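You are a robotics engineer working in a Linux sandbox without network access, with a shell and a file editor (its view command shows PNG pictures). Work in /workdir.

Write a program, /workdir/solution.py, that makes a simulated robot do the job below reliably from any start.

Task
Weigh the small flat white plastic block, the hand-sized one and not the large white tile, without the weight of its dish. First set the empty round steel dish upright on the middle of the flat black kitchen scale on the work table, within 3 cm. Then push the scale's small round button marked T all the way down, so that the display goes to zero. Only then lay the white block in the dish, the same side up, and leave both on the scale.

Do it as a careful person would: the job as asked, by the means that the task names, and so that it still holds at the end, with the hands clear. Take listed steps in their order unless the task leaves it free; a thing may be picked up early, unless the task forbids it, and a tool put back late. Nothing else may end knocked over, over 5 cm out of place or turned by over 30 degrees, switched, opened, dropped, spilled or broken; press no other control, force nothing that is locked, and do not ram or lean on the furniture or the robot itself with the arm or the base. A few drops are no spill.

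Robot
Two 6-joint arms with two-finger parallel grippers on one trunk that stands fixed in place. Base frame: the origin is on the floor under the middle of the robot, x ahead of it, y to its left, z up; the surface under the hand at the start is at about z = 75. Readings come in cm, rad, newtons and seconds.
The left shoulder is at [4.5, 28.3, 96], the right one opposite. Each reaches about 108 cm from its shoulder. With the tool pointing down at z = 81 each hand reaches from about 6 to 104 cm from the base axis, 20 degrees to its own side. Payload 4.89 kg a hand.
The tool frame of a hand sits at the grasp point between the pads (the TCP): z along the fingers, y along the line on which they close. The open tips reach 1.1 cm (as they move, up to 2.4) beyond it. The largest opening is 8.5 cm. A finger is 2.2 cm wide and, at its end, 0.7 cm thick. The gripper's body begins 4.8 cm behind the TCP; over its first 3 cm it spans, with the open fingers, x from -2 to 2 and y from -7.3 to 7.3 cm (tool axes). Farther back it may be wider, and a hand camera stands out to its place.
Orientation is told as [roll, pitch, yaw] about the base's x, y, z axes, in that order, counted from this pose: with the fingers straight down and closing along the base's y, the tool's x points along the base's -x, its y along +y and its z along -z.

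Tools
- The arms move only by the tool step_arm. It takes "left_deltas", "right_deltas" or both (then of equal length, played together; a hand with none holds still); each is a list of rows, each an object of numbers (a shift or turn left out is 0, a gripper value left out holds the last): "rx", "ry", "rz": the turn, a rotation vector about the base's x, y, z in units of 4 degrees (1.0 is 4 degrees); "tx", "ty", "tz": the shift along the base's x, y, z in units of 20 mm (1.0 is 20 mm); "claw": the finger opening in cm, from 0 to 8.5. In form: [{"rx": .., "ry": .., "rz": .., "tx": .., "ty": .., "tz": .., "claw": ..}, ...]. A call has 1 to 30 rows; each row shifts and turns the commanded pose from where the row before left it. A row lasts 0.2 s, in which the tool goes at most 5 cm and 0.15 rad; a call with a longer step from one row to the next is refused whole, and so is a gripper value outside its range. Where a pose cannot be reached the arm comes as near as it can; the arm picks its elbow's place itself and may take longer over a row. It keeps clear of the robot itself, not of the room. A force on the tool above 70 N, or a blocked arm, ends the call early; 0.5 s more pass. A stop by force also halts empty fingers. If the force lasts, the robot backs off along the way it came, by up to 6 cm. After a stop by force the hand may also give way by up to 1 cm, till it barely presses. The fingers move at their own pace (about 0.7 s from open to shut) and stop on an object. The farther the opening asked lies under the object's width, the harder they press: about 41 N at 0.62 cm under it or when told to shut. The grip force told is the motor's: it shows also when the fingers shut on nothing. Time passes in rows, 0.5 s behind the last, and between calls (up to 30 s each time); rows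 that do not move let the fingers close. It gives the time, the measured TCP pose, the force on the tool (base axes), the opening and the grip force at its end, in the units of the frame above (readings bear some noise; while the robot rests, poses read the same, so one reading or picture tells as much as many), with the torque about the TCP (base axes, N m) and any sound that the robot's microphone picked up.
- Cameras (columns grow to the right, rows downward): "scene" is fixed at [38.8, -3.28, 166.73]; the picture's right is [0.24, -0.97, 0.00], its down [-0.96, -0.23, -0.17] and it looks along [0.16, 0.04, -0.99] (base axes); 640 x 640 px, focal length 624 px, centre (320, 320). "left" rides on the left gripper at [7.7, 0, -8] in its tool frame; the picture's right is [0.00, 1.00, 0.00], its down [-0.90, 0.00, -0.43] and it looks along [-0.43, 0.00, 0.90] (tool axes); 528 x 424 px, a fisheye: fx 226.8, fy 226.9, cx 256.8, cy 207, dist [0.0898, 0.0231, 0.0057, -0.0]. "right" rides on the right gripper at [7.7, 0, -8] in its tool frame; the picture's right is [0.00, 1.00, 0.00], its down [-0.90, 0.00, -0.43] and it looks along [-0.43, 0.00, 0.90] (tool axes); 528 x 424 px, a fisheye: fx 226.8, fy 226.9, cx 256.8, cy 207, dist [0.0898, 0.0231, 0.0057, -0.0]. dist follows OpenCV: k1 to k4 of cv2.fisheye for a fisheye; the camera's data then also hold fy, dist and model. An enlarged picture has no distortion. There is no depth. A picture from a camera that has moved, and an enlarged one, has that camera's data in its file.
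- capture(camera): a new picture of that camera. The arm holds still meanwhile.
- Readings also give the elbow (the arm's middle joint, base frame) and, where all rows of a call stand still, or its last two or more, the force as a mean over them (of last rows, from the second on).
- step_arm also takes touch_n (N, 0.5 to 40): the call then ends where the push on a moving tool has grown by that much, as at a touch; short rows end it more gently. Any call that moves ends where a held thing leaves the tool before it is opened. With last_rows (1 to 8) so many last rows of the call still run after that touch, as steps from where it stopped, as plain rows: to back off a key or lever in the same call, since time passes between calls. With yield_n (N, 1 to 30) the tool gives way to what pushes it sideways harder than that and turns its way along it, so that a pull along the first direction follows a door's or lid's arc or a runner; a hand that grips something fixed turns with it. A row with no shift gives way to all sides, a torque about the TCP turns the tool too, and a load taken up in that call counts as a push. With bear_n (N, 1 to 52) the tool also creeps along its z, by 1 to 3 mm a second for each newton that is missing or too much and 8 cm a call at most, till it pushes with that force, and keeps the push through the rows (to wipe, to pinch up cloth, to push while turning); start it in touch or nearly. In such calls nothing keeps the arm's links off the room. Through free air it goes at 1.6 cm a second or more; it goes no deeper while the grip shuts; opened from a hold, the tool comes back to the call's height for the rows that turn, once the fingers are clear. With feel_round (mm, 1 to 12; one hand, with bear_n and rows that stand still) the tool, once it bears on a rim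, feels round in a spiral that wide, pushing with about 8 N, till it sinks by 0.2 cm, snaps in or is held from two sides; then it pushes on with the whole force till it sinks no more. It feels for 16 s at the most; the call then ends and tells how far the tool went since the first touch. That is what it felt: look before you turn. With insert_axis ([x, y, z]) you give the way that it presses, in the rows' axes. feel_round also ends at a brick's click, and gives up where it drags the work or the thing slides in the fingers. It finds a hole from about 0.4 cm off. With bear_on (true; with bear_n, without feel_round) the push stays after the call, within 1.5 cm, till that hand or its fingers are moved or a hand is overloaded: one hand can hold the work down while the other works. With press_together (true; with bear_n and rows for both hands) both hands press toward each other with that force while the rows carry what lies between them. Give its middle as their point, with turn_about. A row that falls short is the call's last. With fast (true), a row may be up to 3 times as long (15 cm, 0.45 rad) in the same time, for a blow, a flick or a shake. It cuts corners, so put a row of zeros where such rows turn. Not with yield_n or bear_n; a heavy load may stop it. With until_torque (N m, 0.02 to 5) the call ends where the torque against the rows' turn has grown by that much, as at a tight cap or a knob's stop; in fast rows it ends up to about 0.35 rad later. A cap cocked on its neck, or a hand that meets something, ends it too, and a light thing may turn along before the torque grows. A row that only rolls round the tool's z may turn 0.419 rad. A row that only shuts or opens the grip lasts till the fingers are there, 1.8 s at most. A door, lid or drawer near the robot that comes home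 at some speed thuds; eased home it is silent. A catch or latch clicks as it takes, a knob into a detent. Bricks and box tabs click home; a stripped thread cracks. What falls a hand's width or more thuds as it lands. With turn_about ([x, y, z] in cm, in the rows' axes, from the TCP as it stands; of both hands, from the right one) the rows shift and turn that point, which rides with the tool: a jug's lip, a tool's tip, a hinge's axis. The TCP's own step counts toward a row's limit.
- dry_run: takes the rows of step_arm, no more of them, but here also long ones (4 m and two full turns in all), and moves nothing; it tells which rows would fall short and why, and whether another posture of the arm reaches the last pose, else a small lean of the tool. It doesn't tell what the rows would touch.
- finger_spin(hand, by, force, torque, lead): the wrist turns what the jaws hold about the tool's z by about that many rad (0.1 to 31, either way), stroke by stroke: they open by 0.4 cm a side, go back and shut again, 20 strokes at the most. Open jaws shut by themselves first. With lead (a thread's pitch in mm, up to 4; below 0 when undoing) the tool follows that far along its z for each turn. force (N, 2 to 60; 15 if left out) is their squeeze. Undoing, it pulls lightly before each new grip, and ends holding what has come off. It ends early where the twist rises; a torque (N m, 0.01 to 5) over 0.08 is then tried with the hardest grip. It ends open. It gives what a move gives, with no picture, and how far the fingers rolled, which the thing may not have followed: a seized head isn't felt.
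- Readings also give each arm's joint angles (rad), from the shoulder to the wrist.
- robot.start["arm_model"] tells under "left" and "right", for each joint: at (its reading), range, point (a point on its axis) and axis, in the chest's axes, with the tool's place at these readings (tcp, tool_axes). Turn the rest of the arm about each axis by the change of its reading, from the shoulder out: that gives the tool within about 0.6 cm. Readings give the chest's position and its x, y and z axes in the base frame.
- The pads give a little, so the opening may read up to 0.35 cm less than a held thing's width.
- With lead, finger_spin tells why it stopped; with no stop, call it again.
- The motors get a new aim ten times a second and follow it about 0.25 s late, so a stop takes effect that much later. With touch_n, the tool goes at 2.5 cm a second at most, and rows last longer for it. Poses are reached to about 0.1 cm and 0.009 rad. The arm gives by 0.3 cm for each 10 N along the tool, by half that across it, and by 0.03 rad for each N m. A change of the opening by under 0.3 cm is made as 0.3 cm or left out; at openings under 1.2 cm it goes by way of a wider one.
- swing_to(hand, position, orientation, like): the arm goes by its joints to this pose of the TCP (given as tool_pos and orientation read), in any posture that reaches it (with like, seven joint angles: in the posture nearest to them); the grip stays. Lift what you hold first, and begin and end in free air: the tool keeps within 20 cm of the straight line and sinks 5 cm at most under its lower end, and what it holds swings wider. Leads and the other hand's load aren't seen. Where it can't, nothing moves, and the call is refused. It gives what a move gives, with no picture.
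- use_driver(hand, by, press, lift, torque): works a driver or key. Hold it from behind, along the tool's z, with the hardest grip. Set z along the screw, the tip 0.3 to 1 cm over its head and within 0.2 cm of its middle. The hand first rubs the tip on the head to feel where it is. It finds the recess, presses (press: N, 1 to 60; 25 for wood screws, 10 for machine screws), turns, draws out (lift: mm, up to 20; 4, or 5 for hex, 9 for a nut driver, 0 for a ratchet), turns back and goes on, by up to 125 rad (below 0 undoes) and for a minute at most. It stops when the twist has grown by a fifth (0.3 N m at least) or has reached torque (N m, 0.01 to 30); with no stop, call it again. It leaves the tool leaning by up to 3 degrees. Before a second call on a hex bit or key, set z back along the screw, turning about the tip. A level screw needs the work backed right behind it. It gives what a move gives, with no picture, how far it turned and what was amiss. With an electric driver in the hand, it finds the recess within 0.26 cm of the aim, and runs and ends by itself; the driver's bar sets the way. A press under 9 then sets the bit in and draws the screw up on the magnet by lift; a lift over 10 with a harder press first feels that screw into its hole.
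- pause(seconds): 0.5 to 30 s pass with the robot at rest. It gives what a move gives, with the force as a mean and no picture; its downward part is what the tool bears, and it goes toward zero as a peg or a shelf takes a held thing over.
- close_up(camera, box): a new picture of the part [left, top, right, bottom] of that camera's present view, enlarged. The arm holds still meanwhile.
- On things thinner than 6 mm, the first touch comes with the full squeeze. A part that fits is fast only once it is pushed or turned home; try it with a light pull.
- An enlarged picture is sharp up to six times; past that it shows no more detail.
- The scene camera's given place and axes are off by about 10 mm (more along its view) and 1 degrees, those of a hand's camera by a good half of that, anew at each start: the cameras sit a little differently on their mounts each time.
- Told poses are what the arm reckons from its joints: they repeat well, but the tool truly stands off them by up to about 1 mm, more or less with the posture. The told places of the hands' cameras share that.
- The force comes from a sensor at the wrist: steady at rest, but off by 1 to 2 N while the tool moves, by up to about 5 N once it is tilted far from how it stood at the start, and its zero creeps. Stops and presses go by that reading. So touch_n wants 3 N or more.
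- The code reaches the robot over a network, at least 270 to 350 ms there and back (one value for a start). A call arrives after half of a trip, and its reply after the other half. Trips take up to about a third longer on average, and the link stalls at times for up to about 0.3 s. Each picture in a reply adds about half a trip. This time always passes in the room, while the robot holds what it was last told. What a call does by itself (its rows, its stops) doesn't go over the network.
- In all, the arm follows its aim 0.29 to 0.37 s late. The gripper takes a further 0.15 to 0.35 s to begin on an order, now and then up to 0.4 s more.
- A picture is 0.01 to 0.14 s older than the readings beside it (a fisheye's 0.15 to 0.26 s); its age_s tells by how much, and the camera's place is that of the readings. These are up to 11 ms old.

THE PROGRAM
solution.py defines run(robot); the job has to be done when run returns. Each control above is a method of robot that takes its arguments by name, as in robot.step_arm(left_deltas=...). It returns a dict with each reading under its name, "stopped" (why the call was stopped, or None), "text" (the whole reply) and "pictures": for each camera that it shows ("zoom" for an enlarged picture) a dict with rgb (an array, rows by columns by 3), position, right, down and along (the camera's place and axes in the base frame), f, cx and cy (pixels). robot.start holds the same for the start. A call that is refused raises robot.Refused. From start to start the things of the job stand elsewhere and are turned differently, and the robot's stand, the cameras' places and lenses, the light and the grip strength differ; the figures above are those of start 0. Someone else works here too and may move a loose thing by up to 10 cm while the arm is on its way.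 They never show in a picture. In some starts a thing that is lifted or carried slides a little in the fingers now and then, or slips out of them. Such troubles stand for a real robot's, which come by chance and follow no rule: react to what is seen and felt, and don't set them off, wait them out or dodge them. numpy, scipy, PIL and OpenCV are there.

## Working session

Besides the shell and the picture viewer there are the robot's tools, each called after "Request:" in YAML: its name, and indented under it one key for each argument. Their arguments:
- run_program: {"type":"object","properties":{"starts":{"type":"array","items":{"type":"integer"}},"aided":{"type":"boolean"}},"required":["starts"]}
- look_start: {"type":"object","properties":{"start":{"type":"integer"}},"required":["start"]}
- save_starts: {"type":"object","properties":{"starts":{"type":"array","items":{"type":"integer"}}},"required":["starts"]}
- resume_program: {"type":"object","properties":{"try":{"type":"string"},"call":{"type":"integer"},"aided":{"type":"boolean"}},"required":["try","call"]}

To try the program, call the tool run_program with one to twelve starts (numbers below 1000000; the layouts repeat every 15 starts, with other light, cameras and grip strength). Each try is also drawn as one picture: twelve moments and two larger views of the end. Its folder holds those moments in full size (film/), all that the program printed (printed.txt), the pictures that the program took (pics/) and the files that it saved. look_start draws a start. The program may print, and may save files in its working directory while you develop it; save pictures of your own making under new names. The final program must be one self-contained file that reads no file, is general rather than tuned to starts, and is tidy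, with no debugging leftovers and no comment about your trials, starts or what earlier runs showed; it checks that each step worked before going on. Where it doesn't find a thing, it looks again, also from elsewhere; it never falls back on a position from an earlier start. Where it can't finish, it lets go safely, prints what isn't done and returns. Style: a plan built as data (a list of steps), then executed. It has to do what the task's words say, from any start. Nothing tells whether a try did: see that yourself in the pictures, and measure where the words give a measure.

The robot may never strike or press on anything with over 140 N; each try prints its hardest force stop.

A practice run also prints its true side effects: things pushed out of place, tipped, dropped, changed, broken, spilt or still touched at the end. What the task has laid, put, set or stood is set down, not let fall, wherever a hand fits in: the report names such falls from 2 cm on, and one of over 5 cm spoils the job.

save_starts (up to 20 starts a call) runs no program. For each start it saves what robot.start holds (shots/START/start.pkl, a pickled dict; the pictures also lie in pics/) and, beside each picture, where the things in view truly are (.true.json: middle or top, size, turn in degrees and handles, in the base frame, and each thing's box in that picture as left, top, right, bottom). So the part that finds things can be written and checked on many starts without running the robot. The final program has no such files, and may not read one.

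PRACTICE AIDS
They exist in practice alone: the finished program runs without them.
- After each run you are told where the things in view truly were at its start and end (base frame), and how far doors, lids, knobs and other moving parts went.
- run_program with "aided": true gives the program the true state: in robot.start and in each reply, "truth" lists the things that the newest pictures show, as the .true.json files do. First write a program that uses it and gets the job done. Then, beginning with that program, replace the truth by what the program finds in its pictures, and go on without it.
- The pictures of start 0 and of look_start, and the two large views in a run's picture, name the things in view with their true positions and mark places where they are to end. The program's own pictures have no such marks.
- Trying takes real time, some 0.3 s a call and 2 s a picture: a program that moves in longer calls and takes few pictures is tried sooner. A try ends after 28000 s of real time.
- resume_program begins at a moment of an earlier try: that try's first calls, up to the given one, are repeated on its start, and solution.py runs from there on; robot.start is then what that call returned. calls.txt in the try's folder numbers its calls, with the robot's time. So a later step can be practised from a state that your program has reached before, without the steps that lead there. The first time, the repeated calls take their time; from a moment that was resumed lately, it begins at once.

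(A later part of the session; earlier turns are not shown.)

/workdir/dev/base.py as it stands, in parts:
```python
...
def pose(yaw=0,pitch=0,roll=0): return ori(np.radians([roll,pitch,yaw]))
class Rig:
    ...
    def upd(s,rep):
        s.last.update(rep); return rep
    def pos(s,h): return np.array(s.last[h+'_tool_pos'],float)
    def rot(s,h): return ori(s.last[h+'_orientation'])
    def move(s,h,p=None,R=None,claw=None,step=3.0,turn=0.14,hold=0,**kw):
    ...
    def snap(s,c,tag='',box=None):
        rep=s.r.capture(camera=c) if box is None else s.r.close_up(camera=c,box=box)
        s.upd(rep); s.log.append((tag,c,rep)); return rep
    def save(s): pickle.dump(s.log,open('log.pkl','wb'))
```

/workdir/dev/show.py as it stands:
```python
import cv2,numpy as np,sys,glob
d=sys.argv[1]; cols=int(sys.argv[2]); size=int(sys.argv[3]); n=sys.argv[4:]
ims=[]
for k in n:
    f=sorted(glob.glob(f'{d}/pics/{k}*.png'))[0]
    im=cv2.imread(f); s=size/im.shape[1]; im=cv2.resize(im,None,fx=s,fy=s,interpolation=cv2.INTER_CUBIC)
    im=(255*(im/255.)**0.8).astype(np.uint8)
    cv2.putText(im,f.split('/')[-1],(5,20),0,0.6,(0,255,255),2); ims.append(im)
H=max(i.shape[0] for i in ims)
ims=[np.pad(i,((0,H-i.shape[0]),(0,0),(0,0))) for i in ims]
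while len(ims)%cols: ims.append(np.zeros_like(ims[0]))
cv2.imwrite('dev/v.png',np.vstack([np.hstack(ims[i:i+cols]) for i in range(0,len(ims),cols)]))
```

```bash
cd /workdir; cut -c1-200 runs/004_start3/printed.txt | sed 's/; the commanded.*//'
```

```text
right -> [ 46 -25 106] at [46.05, -25.03, 106.01] [0.0, -0.001, 0.0] F [0.2, 0.5, -0.2] T [-0.06, 0.02, -0.01] w 8.53 0.1 t 2.1 []
right -> [ 46 -14  88] at [45.95, -13.95, 88.03] [-0.002, -0.604, 0.349] F [0.0, 0.6, 0.5] T [-0.06, 0.0, -0.05] w 8.53 0.1 t 4.7 []
   TRUTH  {'centre': [60.5, -5.0, 77.1], 'yaw': -90.0, 'tilt': 0, 'foot_top_z': [75.0, 79.2]}
===== 20 2.4 -15
left -> [57.5  7.  92. ] at [57.48, 6.94, 92.04] [-0.36, -0.248, 0.091] F [0.1, 0.6, -0.8] T [-0.06, 0.04, 0.0] w 2.48 0.0 t 7.7 []
left -> [59.9  3.5 82.8] at [59.91, 3.58, 82.87] [-0.359, -0.243, 0.091] F [0.2, 0.7, -0.3] T [-0.06, 0.07, -0.01] w 2.45 0.0 t 9.5 []
left -> [59.9  2.2 79.1] at [59.9, 2.23, 79.03] [-0.361, -0.245, 0.091] F [-0.5, 0.4, 0.2] T [0.02, -0.01, 0.05] w 2.45 0.1 t 12.5 []
left -> None at [59.91, 2.24, 79.0] [-0.356, -0.244, 0.089] F [-0.4, 0.7, 0.0] T [0.21, 0.01, 0.06] w 0.51 43.0 t 15.2 []
   TRUTH gripped {'centre': [60.3, -5.0, 77.2], 'yaw': -92.0, 'tilt': 1, 'foot_top_z': [74.9, 79.5]}
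left -> [59.9  2.2 82. ] at [59.92, 2.17, 82.01] [-0.356, -0.246, 0.089] F [-0.4, -0.3, -4.3] T [0.24, -0.05, 0.05] w 0.51 42.0 t 17.9 []
   TRUTH lifted {'centre': [60.3, -5.0, 80.2], 'yaw': -92.0, 'tilt': 1, 'foot_top_z': [77.9, 82.5]}
STOP stopped in row 13 (left hand): the force on the tool changed by as much as was asked
left -> [59.9  2.2 78.5] at [59.94, 2.19, 79.0] [-0.358, -0.246, 0.089] F [0.5, 1.0, -3.0] T [0.09, 0.08, -0.01] w 0.51 42.7 t 22.4 []
   TRUTH down {'centre': [60.3, -5.0, 77.2], 'yaw': -92.0, 'tilt': 1, 'foot_top_z': [74.9, 79.5]}
left -> None at [59.94, 2.19, 79.0] [-0.356, -0.246, 0.089] F [0.2, 0.8, -0.9] T [-0.09, 0.03, 0.0] w 2.48 0.0 t 25.4 []
left -> [59.9  3.6 82.8] at [59.96, 3.56, 82.74] [-0.358, -0.246, 0.089] F [-0.1, 0.9, -1.3] T [-0.12, -0.03, -0.01] w 2.48 0.1 t 26.8 []
   TRUTH  {'centre': [60.3, -5.0, 77.1], 'yaw': -92.0, 'tilt': 0, 'foot_top_z': [75.0, 79.2]}
===== 20 3.0 0
left -> [60.3  3.3 82.3] at [60.27, 3.29, 82.37] [-0.347, 0.0, -0.002] F [-0.6, 0.5, -0.4] T [-0.09, -0.04, 0.07] w 2.48 0.0 t 28.8 []
left -> [60.3  2.  78.6] at [60.35, 2.02, 78.63] [-0.347, 0.0, -0.002] F [0.1, 0.4, -0.1] T [-0.07, 0.05, 0.04] w 2.48 0.1 t 31.8 []
left -> None at [60.37, 2.02, 78.64] [-0.347, 0.002, 0.0] F [1.2, 0.0, -0.3] T [-0.1, 0.08, 0.16] w 0.51 42.2 t 34.5 []
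   TRUTH gripped {'centre': [60.3, -5.0, 77.1], 'yaw': -92.0, 'tilt': 0, 'foot_top_z': [75.0, 79.2]}
left -> [60.4  2.  81.6] at [60.3, 2.06, 81.58] [-0.353, -0.005, -0.002] F [-0.1, 0.0, -4.0] T [0.16, 0.01, 0.03] w 0.51 42.4 t 37.2 []
   TRUTH lifted {'centre': [60.2, -5.0, 80.1], 'yaw': -92.0, 'tilt': 0, 'foot_top_z': [77.9, 82.2]}
STOP stopped in row 13 (left hand): the force on the tool changed by as much as was asked
left -> [60.3  2.1 78.1] at [60.31, 2.01, 78.62] [-0.353, -0.003, -0.002] F [0.2, 0.4, -3.5] T [0.05, 0.03, 0.06] w 0.51 42.4 t 41.6 []
   TRUTH down {'centre': [60.2, -5.0, 77.1], 'yaw': -92.0, 'tilt': 0, 'foot_top_z': [75.0, 79.3]}
left -> None at [60.31, 2.01, 78.63] [-0.353, -0.005, -0.002] F [-0.6, 0.7, -0.8] T [-0.13, -0.04, 0.06] w 2.48 0.0 t 44.8 []
left -> [60.3  3.4 82.4] at [60.33, 3.34, 82.35] [-0.353, -0.005, -0.002] F [-0.1, 0.9, -1.1] T [-0.17, 0.01, 0.03] w 2.48 0.1 t 46.2 []
   TRUTH  {'centre': [60.2, -5.1, 77.1], 'yaw': -92.0, 'tilt': 0, 'foot_top_z': [75.0, 79.2]}
===== 24 2.4 -15
left -> [59.6  3.7 82.7] at [59.56, 3.71, 82.75] [-0.433, -0.236, 0.112] F [0.2, -0.1, -1.5] T [0.0, 0.01, 0.02] w 2.48 0.0 t 48.2 []
left -> [59.6  2.  79.1] at [59.62, 2.01, 79.09] [-0.429, -0.237, 0.108] F [-0.1, 0.8, -1.1] T [-0.1, 0.01, 0.03] w 2.48 0.2 t 51.2 []
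left -> None at [59.63, 2.02, 79.13] [-0.423, -0.237, 0.107] F [-0.5, 0.4, -0.8] T [0.18, -0.04, 0.05] w 0.51 42.4 t 55.0 []
   TRUTH gripped {'centre': [59.7, -5.2, 77.4], 'yaw': -98.0, 'tilt': 1, 'foot_top_z': [75.0, 79.7]}
left -> [59.6  2.  82.1] at [59.64, 2.11, 82.09] [-0.426, -0.241, 0.108] F [-0.3, 0.5, -4.9] T [0.11, -0.06, 0.03] w 0.51 42.1 t 58.7 []
   TRUTH lifted {'centre': [59.7, -5.2, 80.3], 'yaw': -98.0, 'tilt': 2, 'foot_top_z': [77.9, 82.8]}
STOP stopped in row 14 (left hand): the force on the tool changed by as much as was asked
left -> [59.6  2.1 78.6] at [59.66, 2.06, 78.87] [-0.426, -0.241, 0.108] F [-0.4, 1.0, -3.7] T [0.1, -0.02, 0.04] w 0.51 42.6 t 63.3 []
   TRUTH down {'centre': [59.9, -5.2, 77.4], 'yaw': -97.0, 'tilt': 4, 'foot_top_z': [74.8, 80.1]}
left -> None at [59.67, 2.06, 78.9] [-0.426, -0.241, 0.108] F [-0.2, 0.1, -1.4] T [-0.03, -0.03, 0.04] w 2.48 0.1 t 66.3 []
left -> [59.7  3.7 82.6] at [59.64, 3.72, 82.54] [-0.426, -0.241, 0.108] F [0.0, 1.1, -1.8] T [-0.18, -0.03, 0.0] w 2.48 0.1 t 67.7 []
   TRUTH  {'centre': [59.9, -5.3, 77.1], 'yaw': -97.0, 'tilt': 0, 'foot_top_z': [75.0, 79.2]}
===== 20 1.7 -15
left -> [59.3  3.5 83.5] at [59.32, 3.44, 83.56] [-0.359, -0.245, 0.093] F [-0.9, 1.3, -1.7] T [-0.2, -0.14, 0.01] w 2.48 0.0 t 69.5 []
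left -> [59.3  2.1 79.7] at [59.24, 2.04, 79.72] [-0.359, -0.245, 0.091] F [-0.8, 0.4, -0.4] T [-0.02, -0.07, 0.07] w 2.48 0.1 t 72.5 []
left -> None at [59.28, 2.03, 79.71] [-0.359, -0.243, 0.096] F [1.7, -0.2, 0.1] T [0.0, 0.07, 0.17] w 0.37 40.0 t 75.2 []
   TRUTH gripped {'centre': [59.5, -5.4, 77.1], 'yaw': -101.0, 'tilt': 1, 'foot_top_z': [75.0, 79.3]}
left -> [59.3  2.  82.7] at [59.24, 2.06, 82.73] [-0.363, -0.247, 0.092] F [-0.2, 0.9, -5.2] T [0.06, -0.06, 0.01] w 0.37 39.2 t 77.9 []
   TRUTH lifted {'centre': [59.4, -5.3, 80.1], 'yaw': -101.0, 'tilt': 1, 'foot_top_z': [77.7, 82.4]}
STOP stopped in row 12 (left hand): the force on the tool changed by as much as was asked
left -> [59.2  2.1 79.2] at [59.27, 2.09, 79.78] [-0.365, -0.247, 0.092] F [-0.9, 0.2, -4.2] T [0.2, -0.1, 0.08] w 0.37 39.6 t 82.3 []
   TRUTH down {'centre': [59.4, -5.3, 77.2], 'yaw': -102.0, 'tilt': 1, 'foot_top_z': [74.9, 79.4]}
left -> None at [59.28, 2.1, 79.83] [-0.363, -0.247, 0.092] F [-0.6, 0.5, -0.8] T [-0.05, -0.06, 0.05] w 2.48 0.1 t 85.3 []
left -> [59.3  3.5 83.6] at [59.19, 3.46, 83.59] [-0.365, -0.247, 0.092] F [-0.3, 0.2, -1.5] T [-0.04, -0.07, 0.03] w 2.48 0.0 t 86.7 []
   TRUTH  {'centre': [59.4, -5.2, 77.1], 'yaw': -102.0, 'tilt': 0, 'foot_top_z': [75.0, 79.2]}
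===== 20 2.4 -30
left -> [58.2  3.2 82.6] at [58.3, 3.23, 82.66] [-0.396, -0.49, 0.192] F [-0.2, -0.2, -2.2] T [0.04, -0.14, 0.07] w 2.48 0.1 t 88.7 []
left -> [58.2  1.9 78.9] at [58.26, 1.86, 78.74] [-0.396, -0.49, 0.19] F [-0.8, 0.3, -1.5] T [0.0, -0.16, 0.07] w 2.48 0.1 t 91.7 []
left -> None at [58.28, 1.88, 78.77] [-0.394, -0.488, 0.19] F [1.0, 0.7, -0.1] T [0.06, -0.05, 0.08] w 0.48 41.3 t 94.5 []
   TRUTH gripped {'centre': [59.0, -5.2, 77.3], 'yaw': -106.0, 'tilt': 3, 'foot_top_z': [74.7, 80.0]}
left -> [58.3  1.9 81.8] at [58.26, 1.91, 81.83] [-0.389, -0.49, 0.187] F [-0.5, 0.0, -4.5] T [0.24, -0.11, 0.04] w 0.48 40.9 t 97.3 []
   TRUTH lifted {'centre': [58.9, -5.2, 80.3], 'yaw': -106.0, 'tilt': 3, 'foot_top_z': [77.7, 82.9]}
STOP stopped in row 13 (left hand): the force on the tool changed by as much as was asked
left -> [58.3  1.9 78.3] at [58.25, 1.87, 78.84] [-0.389, -0.489, 0.187] F [-0.1, 0.5, -4.8] T [0.19, -0.08, 0.04] w 0.48 41.1 t 101.8 []
   TRUTH down {'centre': [58.9, -5.2, 77.3], 'yaw': -106.0, 'tilt': 3, 'foot_top_z': [74.7, 79.9]}
left -> None at [58.26, 1.86, 78.85] [-0.389, -0.491, 0.187] F [0.7, 0.2, -1.3] T [0.02, 0.03, 0.0] w 2.48 0.1 t 104.7 []
left -> [58.3  3.2 82.6] at [58.24, 3.25, 82.64] [-0.389, -0.491, 0.189] F [0.0, 0.5, -2.3] T [-0.06, -0.13, -0.01] w 2.48 0.0 t 106.1 []
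left -> [ 55  25 100] at [55.01, 25.01, 100.03] [-0.005, 0.002, -0.002] F [0.2, 0.2, -1.0] T [-0.01, 0.03, 0.0] w 8.53 0.0 t 109.2 []
   TRUTH  {'centre': [59.1, -5.2, 77.1], 'yaw': -105.0, 'tilt': 0, 'foot_top_z': [75.0, 79.2]}
   TRUTH  {'centre': [57.2, -23.4, 75.7], 'yaw': -23.0, 'tilt': 0, 'foot_top_z': [75.0, 76.4]}
right -> [ 52 -24  88] at [52.03, -24.02, 87.93] [0.002, 0.0, 0.0] F [0.2, -0.3, 0.1] T [0.03, 0.01, -0.01] w 8.53 0.0 t 112.2 []
right -> [ 57.2 -23.4  81. ] at [57.12, -23.35, 81.07] [0.0, -0.26, -0.4] F [-0.2, 0.7, -0.2] T [-0.1, -0.03, -0.02] w 4.05 0.1 t 114.7 []
STOP stopped in row 10 (right hand): the force on the tool changed by as much as was asked
right -> [ 57.2 -23.4  77. ] at [57.22, -23.37, 78.81] [0.0, -0.258, -0.4] F [-0.1, 0.7, 0.9] T [-0.08, -0.06, -0.01] w 4.05 0.2 t 117.5 []
right -> [ 55.7 -20.4  78.8] at [56.02, -20.46, 78.83] [0.0, -0.274, -0.579] F [0.9, -3.1, 13.6] T [-0.09, 0.07, 0.0] w 3.77 2.8 t 121.0 []
right -> [ 56.  -20.5  82.8] at [55.9, -20.46, 82.21] [-0.007, -0.267, -0.576] F [0.4, -0.3, -0.8] T [0.03, 0.03, -0.01] w 3.94 0.0 t 123.0 []
right -> [ 52 -22  84] at [51.97, -21.99, 84.03] [-0.005, -0.267, -0.576] F [0.2, 0.4, -0.6] T [-0.07, 0.02, -0.01] w 3.94 0.0 t 124.5 []
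   TRUTH  {'centre': [55.9, -20.6, 75.7], 'yaw': -33.0, 'tilt': 0, 'foot_top_z': [75.0, 76.4]}
right -> [ 52.9 -20.6  82. ] at [52.91, -20.55, 82.04] [0.004, -0.003, 0.988] F [0.5, -0.6, -0.6] T [0.1, 0.07, 0.01] w 7.75 0.1 t 129.1 []
right -> [ 55.9 -20.6  80. ] at [55.93, -20.53, 79.97] [-0.003, 0.002, 0.996] F [0.2, -0.9, -0.5] T [0.14, 0.02, 0.01] w 7.75 0.1 t 131.2 []
STOP stopped in row 15 (right hand): the force on the tool changed by as much as was asked
right -> [ 55.9 -20.6  75. ] at [55.94, -20.53, 76.5] [0.0, 0.0, 0.996] F [-1.2, -0.9, 4.7] T [0.14, 0.01, 0.04] w 7.41 0.6 t 135.1 []
right -> [ 55.9 -20.5  77.1] at [55.95, -20.59, 76.99] [0.0, 0.0, 0.996] F [0.5, -0.4, -0.1] T [0.05, 0.05, 0.01] w 7.68 0.1 t 138.0 []
right -> None at [55.94, -20.59, 77.0] [0.0, 0.0, 0.996] F [0.4, -0.3, -0.3] T [0.05, 0.04, 0.0] w 6.19 21.2 t 140.8 []
   TRUTH gripped {'centre': [55.9, -20.6, 75.7], 'yaw': -33.0, 'tilt': 0, 'foot_top_z': [75.0, 76.4]}
right -> [ 55.9 -20.6  79. ] at [55.92, -20.61, 78.98] [0.0, 0.0, 0.996] F [1.2, -0.8, -1.8] T [0.12, 0.18, 0.0] w 6.19 20.8 t 143.2 []
   TRUTH lifted {'centre': [55.9, -20.6, 77.7], 'yaw': -33.0, 'tilt': 0, 'foot_top_z': [77.0, 78.4]}
right -> [ 53.9 -20.6  82.5] at [53.96, -20.62, 82.47] [0.0, 0.004, 0.005] F [-0.4, -0.4, -1.7] T [0.06, -0.07, 0.02] w 6.19 21.3 t 147.0 []
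   TRUTH turned {'centre': [53.9, -20.6, 81.2], 'yaw': -90.0, 'tilt': 0, 'foot_top_z': [80.5, 81.9]}
right -> [56.1 -5.2 82.5] at [56.1, -5.15, 82.47] [0.0, 0.004, 0.005] F [-0.1, -1.4, -1.1] T [0.19, -0.03, 0.0] w 6.19 20.5 t 150.3 []
   TRUTH over {'centre': [56.1, -5.2, 81.2], 'yaw': -90.0, 'tilt': 0, 'foot_top_z': [80.5, 81.9]}
left -> [51.1 14.  88. ] at [51.13, 13.95, 88.03] [0.002, -0.523, -1.22] F [0.3, 1.0, -1.7] T [-0.2, 0.05, 0.01] w 8.53 0.2 t 153.9 []
right -> [56.1 -5.2 82.5] at [56.1, -5.15, 82.48] [0.0, 0.004, 0.005] F [0.1, -0.8, -0.9] T [0.12, -0.01, 0.0] w 6.19 20.6 t 155.7 []
   TRUTH over {'centre': [56.1, -5.2, 81.2], 'yaw': -90.0, 'tilt': 0, 'foot_top_z': [80.5, 81.9]}
```

```bash
cd /workdir; cat dev/base.py > solution.py; cat >> solution.py <<'E'
def T(g,name,cam='scene',tag=''):
    rep=g.snap(cam,tag); out=None
    for t in rep['truth'] if isinstance(rep['truth'],list) else rep['truth']['things']:
        if t['name'] in (name,'steel parts dish'):
            print('   TRUTH',tag,t['name'][:5],{k:v for k,v in t.items() if k not in('box','size','name')})
            if t['name']==name: out=t
    return out
def run(robot):
    g=Rig(robot)
    g.upd(robot.pause(seconds=0.5))
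    for off in [(0,0),(0.6,0),(-1.0,0),(0,0.8)]:
        print('====',off)
        dc=np.array(T(g,'steel parts dish','left')['centre'])
        b=T(g,'white plastic block','right'); d=np.array(b['centre'])-g.pos('right')
        p=dc-d+[off[0],off[1],0]
        g.move('right',[p[0],p[1],82.5],hold=3); T(g,'white plastic block','right','above')
        g.move('right',[p[0],p[1],76.5],step=0.3,touch_n=4,hold=3); T(g,'white plastic block','left','down')
        g.move('right',claw=7.0,hold=4); T(g,'white plastic block','right','open')
        p=g.pos('right')
        g.move('right',p+[0,0,5],hold=2); b=T(g,'white plastic block','right','clear')
        c=np.array(b['centre'])
        g.move('right',[c[0],c[1],p[2]+5],pose(yaw=b['yaw']+90),claw=7.4,hold=3)
        g.move('right',[c[0],c[1],c[2]+1.3],step=0.4,touch_n=4,hold=2)
        g.move('right',claw=5.5,hold=4)
        g.move('right',[c[0],c[1],82.5],hold=2)
    g.save()
E
```

```text
(no output)
```

Request:
resume_program:
  try: "runs/004_start3"
  call: 89
  aided: true

```text
start 3: the program ran to its end; ended at 237 s after 57 calls; force stops 3, the hardest at 86 N; side effects: laptop tray is still touched; white plastic block was let fall 2 cm into its place; picture: runs/005_start3/film.png
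truly, at the start (base frame, cm): steel parts dish middle [60.5, -5.0, 77.1], turned -90.0 degrees; kitchen scale pan top [67.8, 14.0, 76.8], turned -90.0 degrees; kitchen scale tare button middle [57.4, 8.5, 76.9], slid to -0.0 (shut 0.0, open 0.2); white plastic block middle [57.2, -23.4, 75.7], turned -23.0 degrees; dish top [60.5, -5.0, 76.4], turned -90.0 degrees; laptop tray middle [73.2, -23.8, 98.5], turned to -0.0 degrees (shut 0.0, open 40.0); lens locker door middle [65.6, -23.3, 82.7], turned to 0.0 degrees (shut 0.0, open 100.0); tray side clamp middle [69.0, -44.1, 97.6], slid to 0.0 (shut 0.0, open 6.4); aluminium lens locker middle [72.2, -24.6, 83.1], turned -90.0 degrees; tray side clamp middle [69.1, -3.5, 97.6], slid to 0.0 (shut 0.0, open 6.4); kitchen scale middle [66.0, 14.0, 75.9], turned -90.0 degrees; steel test disc middle [61.4, -39.6, 75.1], turned -70.0 degrees; stop screw middle [58.7, -47.8, 77.9], turned -90.0 degrees; round metal plug middle [75.9, -42.0, 75.8], turned -86.0 degrees; steel tag middle [82.7, 40.1, 75.5], turned -73.0 degrees; laptop middle [92.0, 17.5, 75.9], turned -90.0 degrees
truly, at the end (base frame, cm): steel parts dish middle [59.1, -5.2, 77.1], turned -106.0 degrees; kitchen scale pan top [67.8, 14.0, 76.8], turned -90.0 degrees; kitchen scale tare button middle [57.4, 8.5, 76.9], slid to -0.0 (shut 0.0, open 0.2); white plastic block middle [59.3, -5.4, 77.8], turned -92.0 degrees; dish top [59.1, -5.2, 76.4], turned -106.0 degrees; lens locker door middle [65.6, -23.3, 82.7], turned to 0.0 degrees (shut 0.0, open 100.0); kitchen scale middle [66.0, 14.0, 75.9], turned -90.0 degrees; aluminium lens locker middle [72.2, -24.6, 83.1], turned -90.0 degrees; laptop tray middle [73.2, -23.8, 98.5], turned to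 -0.0 degrees (shut 0.0, open 40.0); steel test disc middle [61.4, -39.6, 75.1], turned -70.0 degrees; laser data plug middle [98.0, 0.7, 75.9], turned 91.0 degrees; laptop middle [92.0, 17.5, 75.9], turned -90.0 degrees; steel tag middle [82.7, 40.1, 75.5], turned -73.0 degrees
truly, parts that move: kitchen scale tare button slides from 0 (shut) to 2 (open) mm: -0 at the start, -0 to -0 on the way, -0 at the end; laptop tray turns from 0 (shut) to 40 (open) degrees: -0 at the start, -0 to -0 on the way, -0 at the end; lens locker door turns from 0 (shut) to 100 (open) degrees: 0 at the start, 0 to 0 on the way, 0 at the end; tray side clamp slides from 0 (shut) to 64 (open) mm: 0 at the start, 0 to 0 on the way, 0 at the end; next design key slides from 0 (shut) to 2 (open) mm: -0 at the start, -0 to -0 on the way, -0 at the end
 {'centre': [59.3, -5.4, 77.8], 'yaw': -92.0, 'tilt': 7, 'foot_top_z': [76.4, 79.1]}
STOP stopped in row 3 (right hand): the force on the tool passed its limit at 86 N (the readings are from after the stop); the commanded pose is now the measured one
right -> [59.7 -4.4 82.5] at [60.4, -5.1, 85.01] [0.026, -0.121, -0.056] F [-2.4, -1.9, 11.9] T [-0.04, -0.7, -0.15] w 5.51 0.1 t 218.9 []
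   TRUTH above steel {'centre': [59.1, -5.2, 77.1], 'yaw': -106.0, 'tilt': 0, 'foot_top_z': [75.0, 79.2]}
   TRUTH above white {'centre': [59.3, -5.4, 77.8], 'yaw': -92.0, 'tilt': 7, 'foot_top_z': [76.4, 79.1]}
STOP stopped in row 3 (right hand): the force on the tool changed by as much as was asked; the commanded pose now lies on the row's line, as far along as the tool got
right -> [59.7 -4.4 76.5] at [60.37, -5.19, 85.09] [0.014, -0.12, -0.056] F [-0.3, -0.7, 2.4] T [0.01, -0.1, -0.05] w 5.51 0.0 t 220.9 []
   TRUTH down steel {'centre': [59.1, -5.2, 77.1], 'yaw': -106.0, 'tilt': 0, 'foot_top_z': [75.0, 79.2]}
   TRUTH down white {'centre': [59.3, -5.4, 77.8], 'yaw': -92.0, 'tilt': 7, 'foot_top_z': [76.4, 79.1]}
right -> None at [60.35, -5.2, 85.12] [0.012, -0.119, -0.054] F [0.2, -0.2, -0.9] T [0.04, 0.0, 0.01] w 7.04 0.1 t 224.3 []
   TRUTH open steel {'centre': [59.1, -5.2, 77.1], 'yaw': -106.0, 'tilt': 0, 'foot_top_z': [75.0, 79.2]}
   TRUTH open white {'centre': [59.3, -5.4, 77.8], 'yaw': -92.0, 'tilt': 7, 'foot_top_z': [76.4, 79.1]}
right -> [60.4 -5.2 90.1] at [60.37, -5.18, 89.99] [0.014, -0.092, -0.045] F [0.5, -0.5, -0.4] T [0.09, 0.06, 0.01] w 7.04 0.1 t 226.7 []
   TRUTH clear steel {'centre': [59.1, -5.2, 77.1], 'yaw': -106.0, 'tilt': 0, 'foot_top_z': [75.0, 79.2]}
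   TRUTH clear white {'centre': [59.3, -5.4, 77.8], 'yaw': -92.0, 'tilt': 7, 'foot_top_z': [76.4, 79.1]}
right -> [59.3 -5.4 90.1] at [59.25, -5.42, 90.07] [0.0, 0.002, -0.036] F [0.9, -0.9, -0.6] T [0.14, 0.12, 0.01] w 7.45 0.0 t 229.0 []
STOP stopped in row 14 (right hand): the force on the tool changed by as much as was asked; the commanded pose now lies on the row's line, as far along as the tool got
right -> [59.3 -5.4 79.1] at [59.32, -5.42, 85.62] [0.0, -0.002, -0.037] F [0.5, -0.3, 1.1] T [0.03, 0.01, 0.01] w 7.45 0.1 t 232.6 []
right -> None at [59.31, -5.42, 85.64] [0.0, -0.002, -0.037] F [0.3, -0.2, -0.1] T [0.03, 0.03, 0.01] w 5.51 0.1 t 235.1 []
right -> [59.3 -5.4 82.5] at [59.97, -5.43, 84.83] [0.002, -0.072, -0.042] F [5.1, -7.4, 45.9] T [-0.14, -1.41, -0.07] w 5.51 0.1 t 236.9 []
```

```bash
cd /workdir; ls runs; cut -c1-200 runs/005*/printed.txt | sed 's/; the commanded.*//'; ls runs/005*/pics | grep png | tr '\n' ' '
```

```text
002_start0
003_start0
004_start3
005_start3
==== (0, 0)
   TRUTH  steel {'centre': [59.1, -5.2, 77.1], 'yaw': -105.0, 'tilt': 0, 'foot_top_z': [75.0, 79.2]}
   TRUTH  steel {'centre': [59.1, -5.2, 77.1], 'yaw': -105.0, 'tilt': 0, 'foot_top_z': [75.0, 79.2]}
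   TRUTH  white {'centre': [56.1, -5.2, 81.2], 'yaw': -90.0, 'tilt': 0, 'foot_top_z': [80.5, 81.9]}
right -> [59.1 -5.2 82.5] at [58.68, -5.18, 82.34] [-0.002, -0.04, 0.0] F [-16.6, 0.4, -5.2] T [0.02, -1.66, -0.18] w 6.19 20.9 t 160.2 []
   TRUTH above steel {'centre': [59.1, -5.2, 77.1], 'yaw': -105.0, 'tilt': 0, 'foot_top_z': [75.0, 79.2]}
   TRUTH above white {'centre': [58.7, -5.2, 81.0], 'yaw': -90.0, 'tilt': 2, 'foot_top_z': [80.1, 81.9]}
STOP stopped in row 3 (right hand): the force on the tool changed by as much as was asked
right -> [59.1 -5.2 76.5] at [58.72, -5.15, 82.27] [-0.002, -0.051, -0.002] F [-2.2, -0.5, -2.0] T [0.07, -0.25, -0.03] w 6.19 21.2 t 162.1 []
   TRUTH down steel {'centre': [59.1, -5.2, 77.1], 'yaw': -105.0, 'tilt': 0, 'foot_top_z': [75.0, 79.2]}
   TRUTH down white {'centre': [58.8, -5.2, 81.0], 'yaw': -90.0, 'tilt': 3, 'foot_top_z': [80.0, 81.9]}
right -> None at [58.69, -5.15, 82.28] [-0.002, -0.047, -0.003] F [-1.5, -0.4, -0.6] T [0.05, -0.17, -0.03] w 7.04 0.1 t 165.1 []
   TRUTH open steel {'centre': [59.1, -5.2, 77.1], 'yaw': -106.0, 'tilt': 0, 'foot_top_z': [75.0, 79.2]}
   TRUTH open white {'centre': [59.3, -5.4, 77.8], 'yaw': -92.0, 'tilt': 7, 'foot_top_z': [76.4, 79.1]}
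right -> [58.7 -5.2 87.3] at [58.78, -5.2, 87.3] [-0.004, -0.04, -0.002] F [0.3, -0.4, -0.6] T [0.06, 0.03, -0.01] w 7.04 0.0 t 167.4 []
   TRUTH clear steel {'centre': [59.1, -5.2, 77.1], 'yaw': -106.0, 'tilt': 0, 'foot_top_z': [75.0, 79.2]}
   TRUTH clear white {'centre': [59.3, -5.4, 77.8], 'yaw': -92.0, 'tilt': 7, 'foot_top_z': [76.4, 79.1]}
right -> [59.3 -5.4 87.3] at [59.24, -5.38, 87.28] [0.004, -0.005, -0.035] F [0.5, -0.2, -0.1] T [0.02, 0.08, 0.02] w 7.45 0.1 t 169.8 []
STOP stopped in row 7 (right hand): the force on the tool changed by as much as was asked
right -> [59.3 -5.4 79.1] at [59.31, -5.35, 85.59] [0.003, -0.007, -0.036] F [0.4, 0.0, 0.2] T [-0.01, 0.01, 0.03] w 7.45 0.1 t 172.0 []
right -> None at [59.3, -5.35, 85.6] [0.002, -0.007, -0.036] F [0.0, -0.3, -0.4] T [0.04, -0.01, 0.02] w 5.51 0.0 t 174.4 []
right -> [59.3 -5.4 82.5] at [59.93, -5.38, 84.78] [0.002, -0.077, -0.04] F [4.2, -5.4, 45.1] T [-0.3, -1.5, -0.04] w 5.51 0.0 t 176.2 []
==== (0.6, 0)
   TRUTH  steel {'centre': [59.1, -5.2, 77.1], 'yaw': -106.0, 'tilt': 0, 'foot_top_z': [75.0, 79.2]}
   TRUTH  steel {'centre': [59.1, -5.2, 77.1], 'yaw': -106.0, 'tilt': 0, 'foot_top_z': [75.0, 79.2]}
   TRUTH  white {'centre': [59.3, -5.4, 77.8], 'yaw': -92.0, 'tilt': 7, 'foot_top_z': [76.4, 79.1]}
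STOP stopped in row 3 (right hand): the force on the tool passed its limit at 79 N (the readings are from after the stop)
right -> [60.3 -5.2 82.5] at [60.56, -5.32, 84.82] [0.007, -0.148, -0.049] F [-2.9, -4.3, 12.8] T [0.13, -0.79, -0.13] w 5.51 0.1 t 178.6 []
   TRUTH above steel {'centre': [59.1, -5.2, 77.1], 'yaw': -106.0, 'tilt': 0, 'foot_top_z': [75.0, 79.2]}
   TRUTH above white {'centre': [59.3, -5.4, 77.8], 'yaw': -92.0, 'tilt': 7, 'foot_top_z': [76.4, 79.1]}
STOP stopped in row 3 (right hand): the force on the tool changed by as much as was asked
right -> [60.3 -5.2 76.5] at [60.5, -5.28, 84.96] [0.009, -0.15, -0.051] F [-0.2, -0.6, 2.5] T [0.02, -0.09, -0.03] w 5.51 0.1 t 180.6 []
   TRUTH down steel {'centre': [59.1, -5.2, 77.1], 'yaw': -106.0, 'tilt': 0, 'foot_top_z': [75.0, 79.2]}
   TRUTH down white {'centre': [59.3, -5.4, 77.8], 'yaw': -92.0, 'tilt': 7, 'foot_top_z': [76.4, 79.1]}
right -> None at [60.48, -5.27, 84.96] [0.007, -0.148, -0.053] F [-1.2, -0.9, 3.2] T [0.04, -0.19, -0.06] w 7.04 0.0 t 183.5 []
   TRUTH open steel {'centre': [59.1, -5.2, 77.1], 'yaw': -106.0, 'tilt': 0, 'foot_top_z': [75.0, 79.2]}
   TRUTH open white {'centre': [59.3, -5.4, 77.8], 'yaw': -92.0, 'tilt': 7, 'foot_top_z': [76.4, 79.1]}
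right -> [60.5 -5.3 90. ] at [60.53, -5.27, 89.9] [0.007, -0.145, -0.051] F [0.1, -0.6, 0.5] T [0.09, 0.03, 0.01] w 7.04 0.0 t 185.9 []
   TRUTH clear steel {'centre': [59.1, -5.2, 77.1], 'yaw': -106.0, 'tilt': 0, 'foot_top_z': [75.0, 79.2]}
   TRUTH clear white {'centre': [59.3, -5.4, 77.8], 'yaw': -92.0, 'tilt': 7, 'foot_top_z': [76.4, 79.1]}
right -> [59.3 -5.4 90. ] at [59.27, -5.43, 89.91] [0.0, 0.002, -0.037] F [1.0, -0.2, -0.8] T [0.04, 0.14, 0.01] w 7.45 0.1 t 188.5 []
STOP stopped in row 13 (right hand): the force on the tool changed by as much as was asked
right -> [59.3 -5.4 79.1] at [59.33, -5.41, 85.62] [0.0, 0.0, -0.037] F [1.1, -0.4, 0.9] T [0.05, 0.1, 0.02] w 7.45 0.1 t 192.0 []
right -> None at [59.32, -5.41, 85.63] [0.0, 0.0, -0.037] F [0.6, -0.8, 0.0] T [0.11, 0.08, 0.01] w 5.51 0.0 t 194.4 []
right -> [59.3 -5.4 82.5] at [59.93, -5.45, 84.86] [0.0, -0.068, -0.04] F [5.6, -5.4, 45.5] T [-0.34, -1.42, -0.05] w 5.51 0.1 t 196.2 []
==== (-1.0, 0)
   TRUTH  steel {'centre': [59.1, -5.2, 77.1], 'yaw': -106.0, 'tilt': 0, 'foot_top_z': [75.0, 79.2]}
   TRUTH  steel {'centre': [59.1, -5.2, 77.1], 'yaw': -106.0, 'tilt': 0, 'foot_top_z': [75.0, 79.2]}
   TRUTH  white {'centre': [59.3, -5.4, 77.8], 'yaw': -92.0, 'tilt': 7, 'foot_top_z': [76.4, 79.1]}
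STOP stopped in row 3 (right hand): the force on the tool passed its limit at 86 N (the readings are from after the stop)
right -> [58.7 -5.2 82.5] at [60.18, -5.43, 85.05] [0.0, -0.1, -0.043] F [-1.4, -1.7, 11.3] T [-0.03, -0.61, 0.0] w 5.51 0.0 t 198.6 []
   TRUTH above steel {'centre': [59.1, -5.2, 77.1], 'yaw': -106.0, 'tilt': 0, 'foot_top_z': [75.0, 79.2]}
   TRUTH above white {'centre': [59.3, -5.4, 77.8], 'yaw': -92.0, 'tilt': 7, 'foot_top_z': [76.4, 79.1]}
STOP stopped in row 3 (right hand): the force on the tool changed by as much as was asked
right -> [58.7 -5.2 76.5] at [60.22, -5.4, 85.15] [0.002, -0.099, -0.047] F [-1.7, 0.3, 2.3] T [-0.06, -0.25, -0.02] w 5.51 0.0 t 200.6 []
   TRUTH down steel {'centre': [59.1, -5.2, 77.1], 'yaw': -106.0, 'tilt': 0, 'foot_top_z': [75.0, 79.2]}
   TRUTH down white {'centre': [59.3, -5.4, 77.8], 'yaw': -92.0, 'tilt': 7, 'foot_top_z': [76.4, 79.1]}
right -> None at [60.23, -5.42, 85.17] [-0.002, -0.101, -0.047] F [0.1, -0.6, -0.9] T [0.09, 0.0, 0.01] w 7.04 0.1 t 203.9 []
   TRUTH open steel {'centre': [59.1, -5.2, 77.1], 'yaw': -106.0, 'tilt': 0, 'foot_top_z': [75.0, 79.2]}
   TRUTH open white {'centre': [59.3, -5.4, 77.8], 'yaw': -92.0, 'tilt': 7, 'foot_top_z': [76.4, 79.1]}
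right -> [60.2 -5.4 90.2] at [60.2, -5.42, 89.97] [0.002, -0.082, -0.047] F [0.3, -0.2, -1.4] T [0.03, 0.03, -0.01] w 7.04 0.1 t 206.3 []
   TRUTH clear steel {'centre': [59.1, -5.2, 77.1], 'yaw': -106.0, 'tilt': 0, 'foot_top_z': [75.0, 79.2]}
   TRUTH clear white {'centre': [59.3, -5.4, 77.8], 'yaw': -92.0, 'tilt': 7, 'foot_top_z': [76.4, 79.1]}
right -> [59.3 -5.4 90.2] at [59.32, -5.41, 90.23] [0.0, 0.002, -0.028] F [0.6, -0.3, -0.3] T [0.04, 0.08, 0.01] w 7.45 0.0 t 208.7 []
STOP stopped in row 14 (right hand): the force on the tool changed by as much as was asked
right -> [59.3 -5.4 79.1] at [59.3, -5.42, 85.65] [-0.002, 0.0, -0.026] F [0.3, -0.1, 0.3] T [0.04, 0.01, 0.02] w 7.45 0.1 t 212.3 []
right -> None at [59.3, -5.43, 85.66] [0.0, 0.002, -0.026] F [0.4, -0.3, -0.5] T [0.06, 0.04, 0.03] w 5.51 0.1 t 214.7 []
right -> [59.3 -5.4 82.5] at [59.93, -5.4, 84.86] [0.004, -0.068, -0.033] F [3.9, -6.7, 46.1] T [-0.22, -1.57, -0.02] w 5.51 0.1 t 216.6 []
==== (0, 0.8)
   TRUTH  steel {'centre': [59.1, -5.2, 77.1], 'yaw': -106.0, 'tilt': 0, 'foot_top_z': [75.0, 79.2]}
   TRUTH  steel {'centre': [59.1, -5.2, 77.1], 'yaw': -106.0, 'tilt': 0, 'foot_top_z': [75.0, 79.2]}
   TRUTH  white {'centre': [59.3, -5.4, 77.8], 'yaw': -92.0, 'tilt': 7, 'foot_top_z': [76.4, 79.1]}
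STOP stopped in row 3 (right hand): the force on the tool passed its limit at 86 N (the readings are from after the stop)
right -> [59.7 -4.4 82.5] at [60.4, -5.1, 85.01] [0.026, -0.121, -0.056] F [-2.4, -1.9, 11.9] T [-0.04, -0.7, -0.15] w 5.51 0.1 t 218.9 []
   TRUTH above steel {'centre': [59.1, -5.2, 77.1], 'yaw': -106.0, 'tilt': 0, 'foot_top_z': [75.0, 79.2]}
   TRUTH above white {'centre': [59.3, -5.4, 77.8], 'yaw': -92.0, 'tilt': 7, 'foot_top_z': [76.4, 79.1]}
STOP stopped in row 3 (right hand): the force on the tool changed by as much as was asked
right -> [59.7 -4.4 76.5] at [60.37, -5.19, 85.09] [0.014, -0.12, -0.056] F [-0.3, -0.7, 2.4] T [0.01, -0.1, -0.05] w 5.51 0.0 t 220.9 []
   TRUTH down steel {'centre': [59.1, -5.2, 77.1], 'yaw': -106.0, 'tilt': 0, 'foot_top_z': [75.0, 79.2]}
   TRUTH down white {'centre': [59.3, -5.4, 77.8], 'yaw': -92.0, 'tilt': 7, 'foot_top_z': [76.4, 79.1]}
right -> None at [60.35, -5.2, 85.12] [0.012, -0.119, -0.054] F [0.2, -0.2, -0.9] T [0.04, 0.0, 0.01] w 7.04 0.1 t 224.3 []
   TRUTH open steel {'centre': [59.1, -5.2, 77.1], 'yaw': -106.0, 'tilt': 0, 'foot_top_z': [75.0, 79.2]}
   TRUTH open white {'centre': [59.3, -5.4, 77.8], 'yaw': -92.0, 'tilt': 7, 'foot_top_z': [76.4, 79.1]}
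right -> [60.4 -5.2 90.1] at [60.37, -5.18, 89.99] [0.014, -0.092, -0.045] F [0.5, -0.5, -0.4] T [0.09, 0.06, 0.01] w 7.04 0.1 t 226.7 []
   TRUTH clear steel {'centre': [59.1, -5.2, 77.1], 'yaw': -106.0, 'tilt': 0, 'foot_top_z': [75.0, 79.2]}
   TRUTH clear white {'centre': [59.3, -5.4, 77.8], 'yaw': -92.0, 'tilt': 7, 'foot_top_z': [76.4, 79.1]}
right -> [59.3 -5.4 90.1] at [59.25, -5.42, 90.07] [0.0, 0.002, -0.036] F [0.9, -0.9, -0.6] T [0.14, 0.12, 0.01] w 7.45 0.0 t 229.0 []
STOP stopped in row 14 (right hand): the force on the tool changed by as much as was asked
right -> [59.3 -5.4 79.1] at [59.32, -5.42, 85.62] [0.0, -0.002, -0.037] F [0.5, -0.3, 1.1] T [0.03, 0.01, 0.01] w 7.45 0.1 t 232.6 []
right -> None at [59.31, -5.42, 85.64] [0.0, -0.002, -0.037] F [0.3, -0.2, -0.1] T [0.03, 0.03, 0.01] w 5.51 0.1 t 235.1 []
right -> [59.3 -5.4 82.5] at [59.97, -5.43, 84.83] [0.002, -0.072, -0.042] F [5.1, -7.4, 45.9] T [-0.14, -1.41, -0.07] w 5.51 0.1 t 236.9 []
114_left.png 115_right.png 118_right.png 120_left.png 122_right.png 124_right.png 130_left.png 131_right.png 133_right.png 136_left.png 138_right.png 140_right.png 146_left.png 147_right.png 150_right.png 152_left.png 154_right.png 156_right.png 162_left.png 163_right.png 165_right.png 167_left.png 170_right.png 172_right.png 
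```

```bash
cd /workdir; python3 dev/show.py runs/005_start3 3 600 115 118 120 122 124 165
```

```text
(no output)
```

View /workdir/dev/v.png

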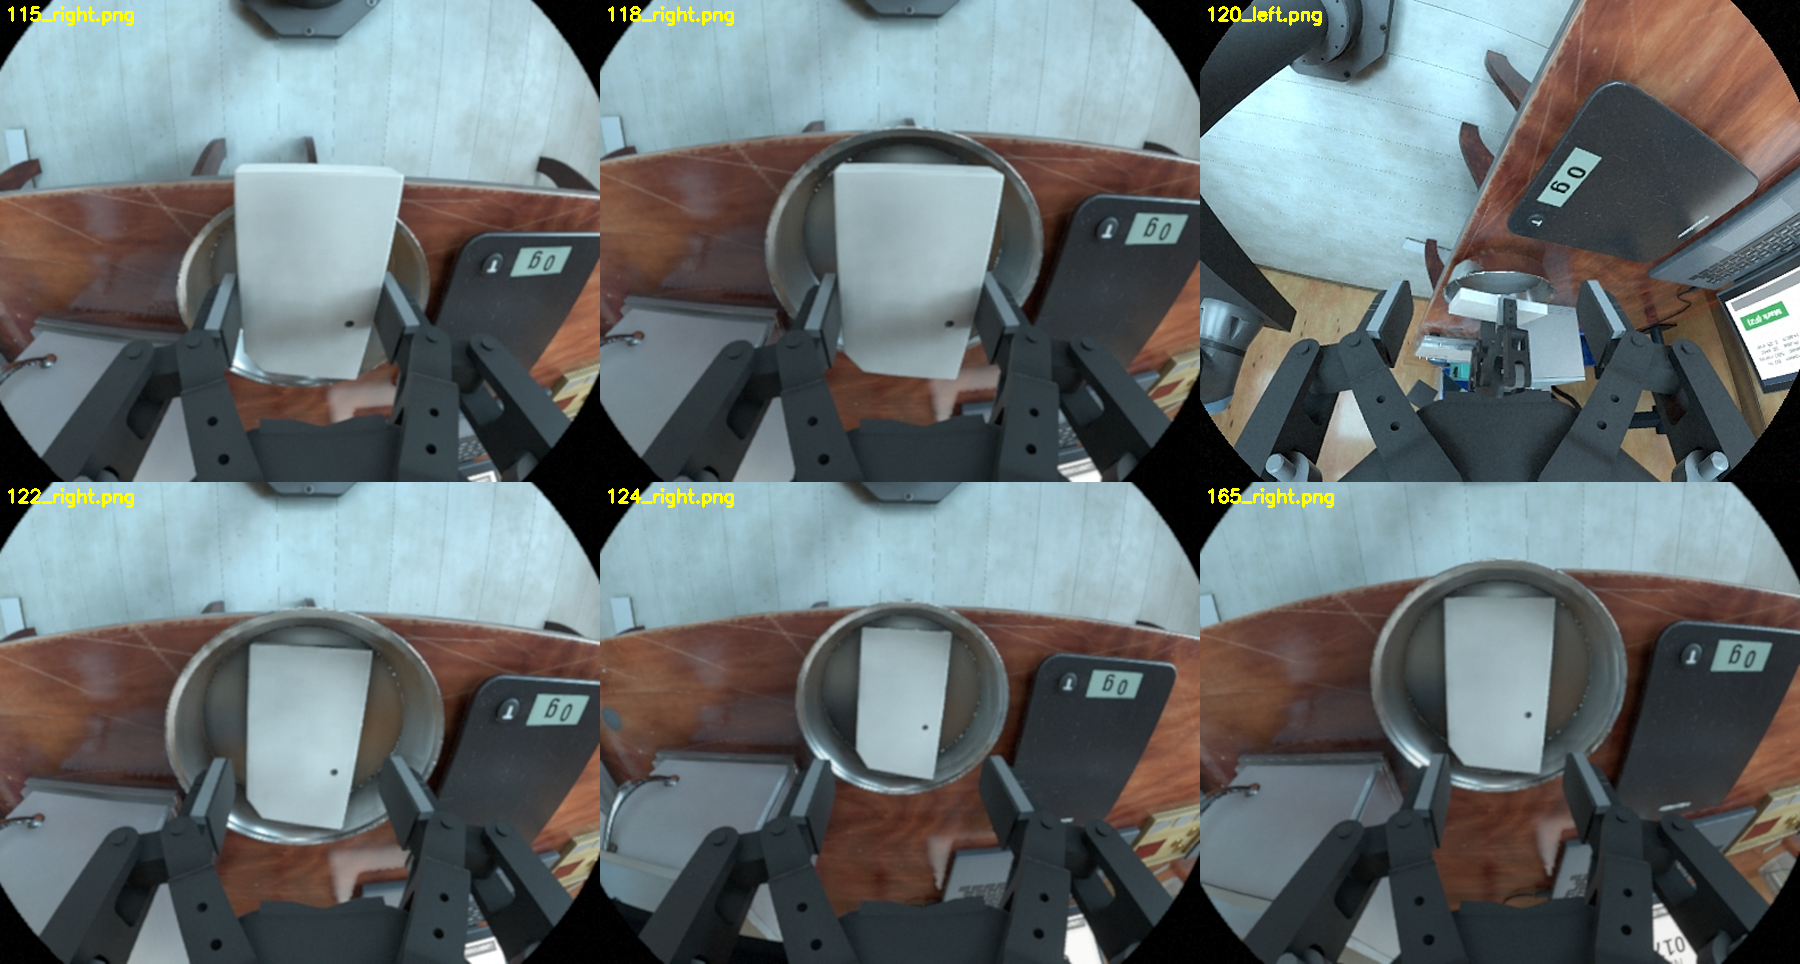

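```bash
cd /workdir; cat dev/base.py > solution.py; cat >> solution.py <<'E'
def both(g,goals,step=3.5,turn=0.14):
    D={}
    for h,(p,R) in goals.items():
        D[h]=(np.array(p,float)-g.pos(h),Rot.from_matrix(R@g.rot(h).T).as_rotvec())
    n=max(int(np.ceil(max(np.linalg.norm(d)/step,np.linalg.norm(w)/turn))) for d,w in D.values())
    kw={h+'_deltas':[dict(zip(['tx','ty','tz','rx','ry','rz'],map(float,np.r_[d/n/2,np.degrees(w)/n/4])))]*n+[{'tx':0.}]*2 for h,(d,w) in D.items()}
    rep=g.upd(g.r.step_arm(**kw))
    print(rep['stopped'],[(rep[h+'_tool_pos'],rep[h+'_orientation']) for h in goals])
def run(robot):
    g=Rig(robot)
    both(g,{h:([45,g.pos(h)[1],max(102,g.pos(h)[2])],pose()) for h in ('left','right')})
    for x,dy,z,yaw,pitch in [(44,0,102,0,-15),(48,8,92,-55,-10),(50,0,88,0,5),(48,-6,92,55,-10),(49,2,96,0,-38)]:
        both(g,{'left':([x,22+dy,z],pose(yaw,pitch)),'right':([x,-18+dy,z],pose(yaw,pitch))})
        for h in ('left','right'):
            rep=dict(g.snap(h,'cal')); rep['tool']=(g.pos(h),g.rot(h)); g.log[-1]=('cal',h,rep)
    g.save()
E
```

```text
(no output)
```

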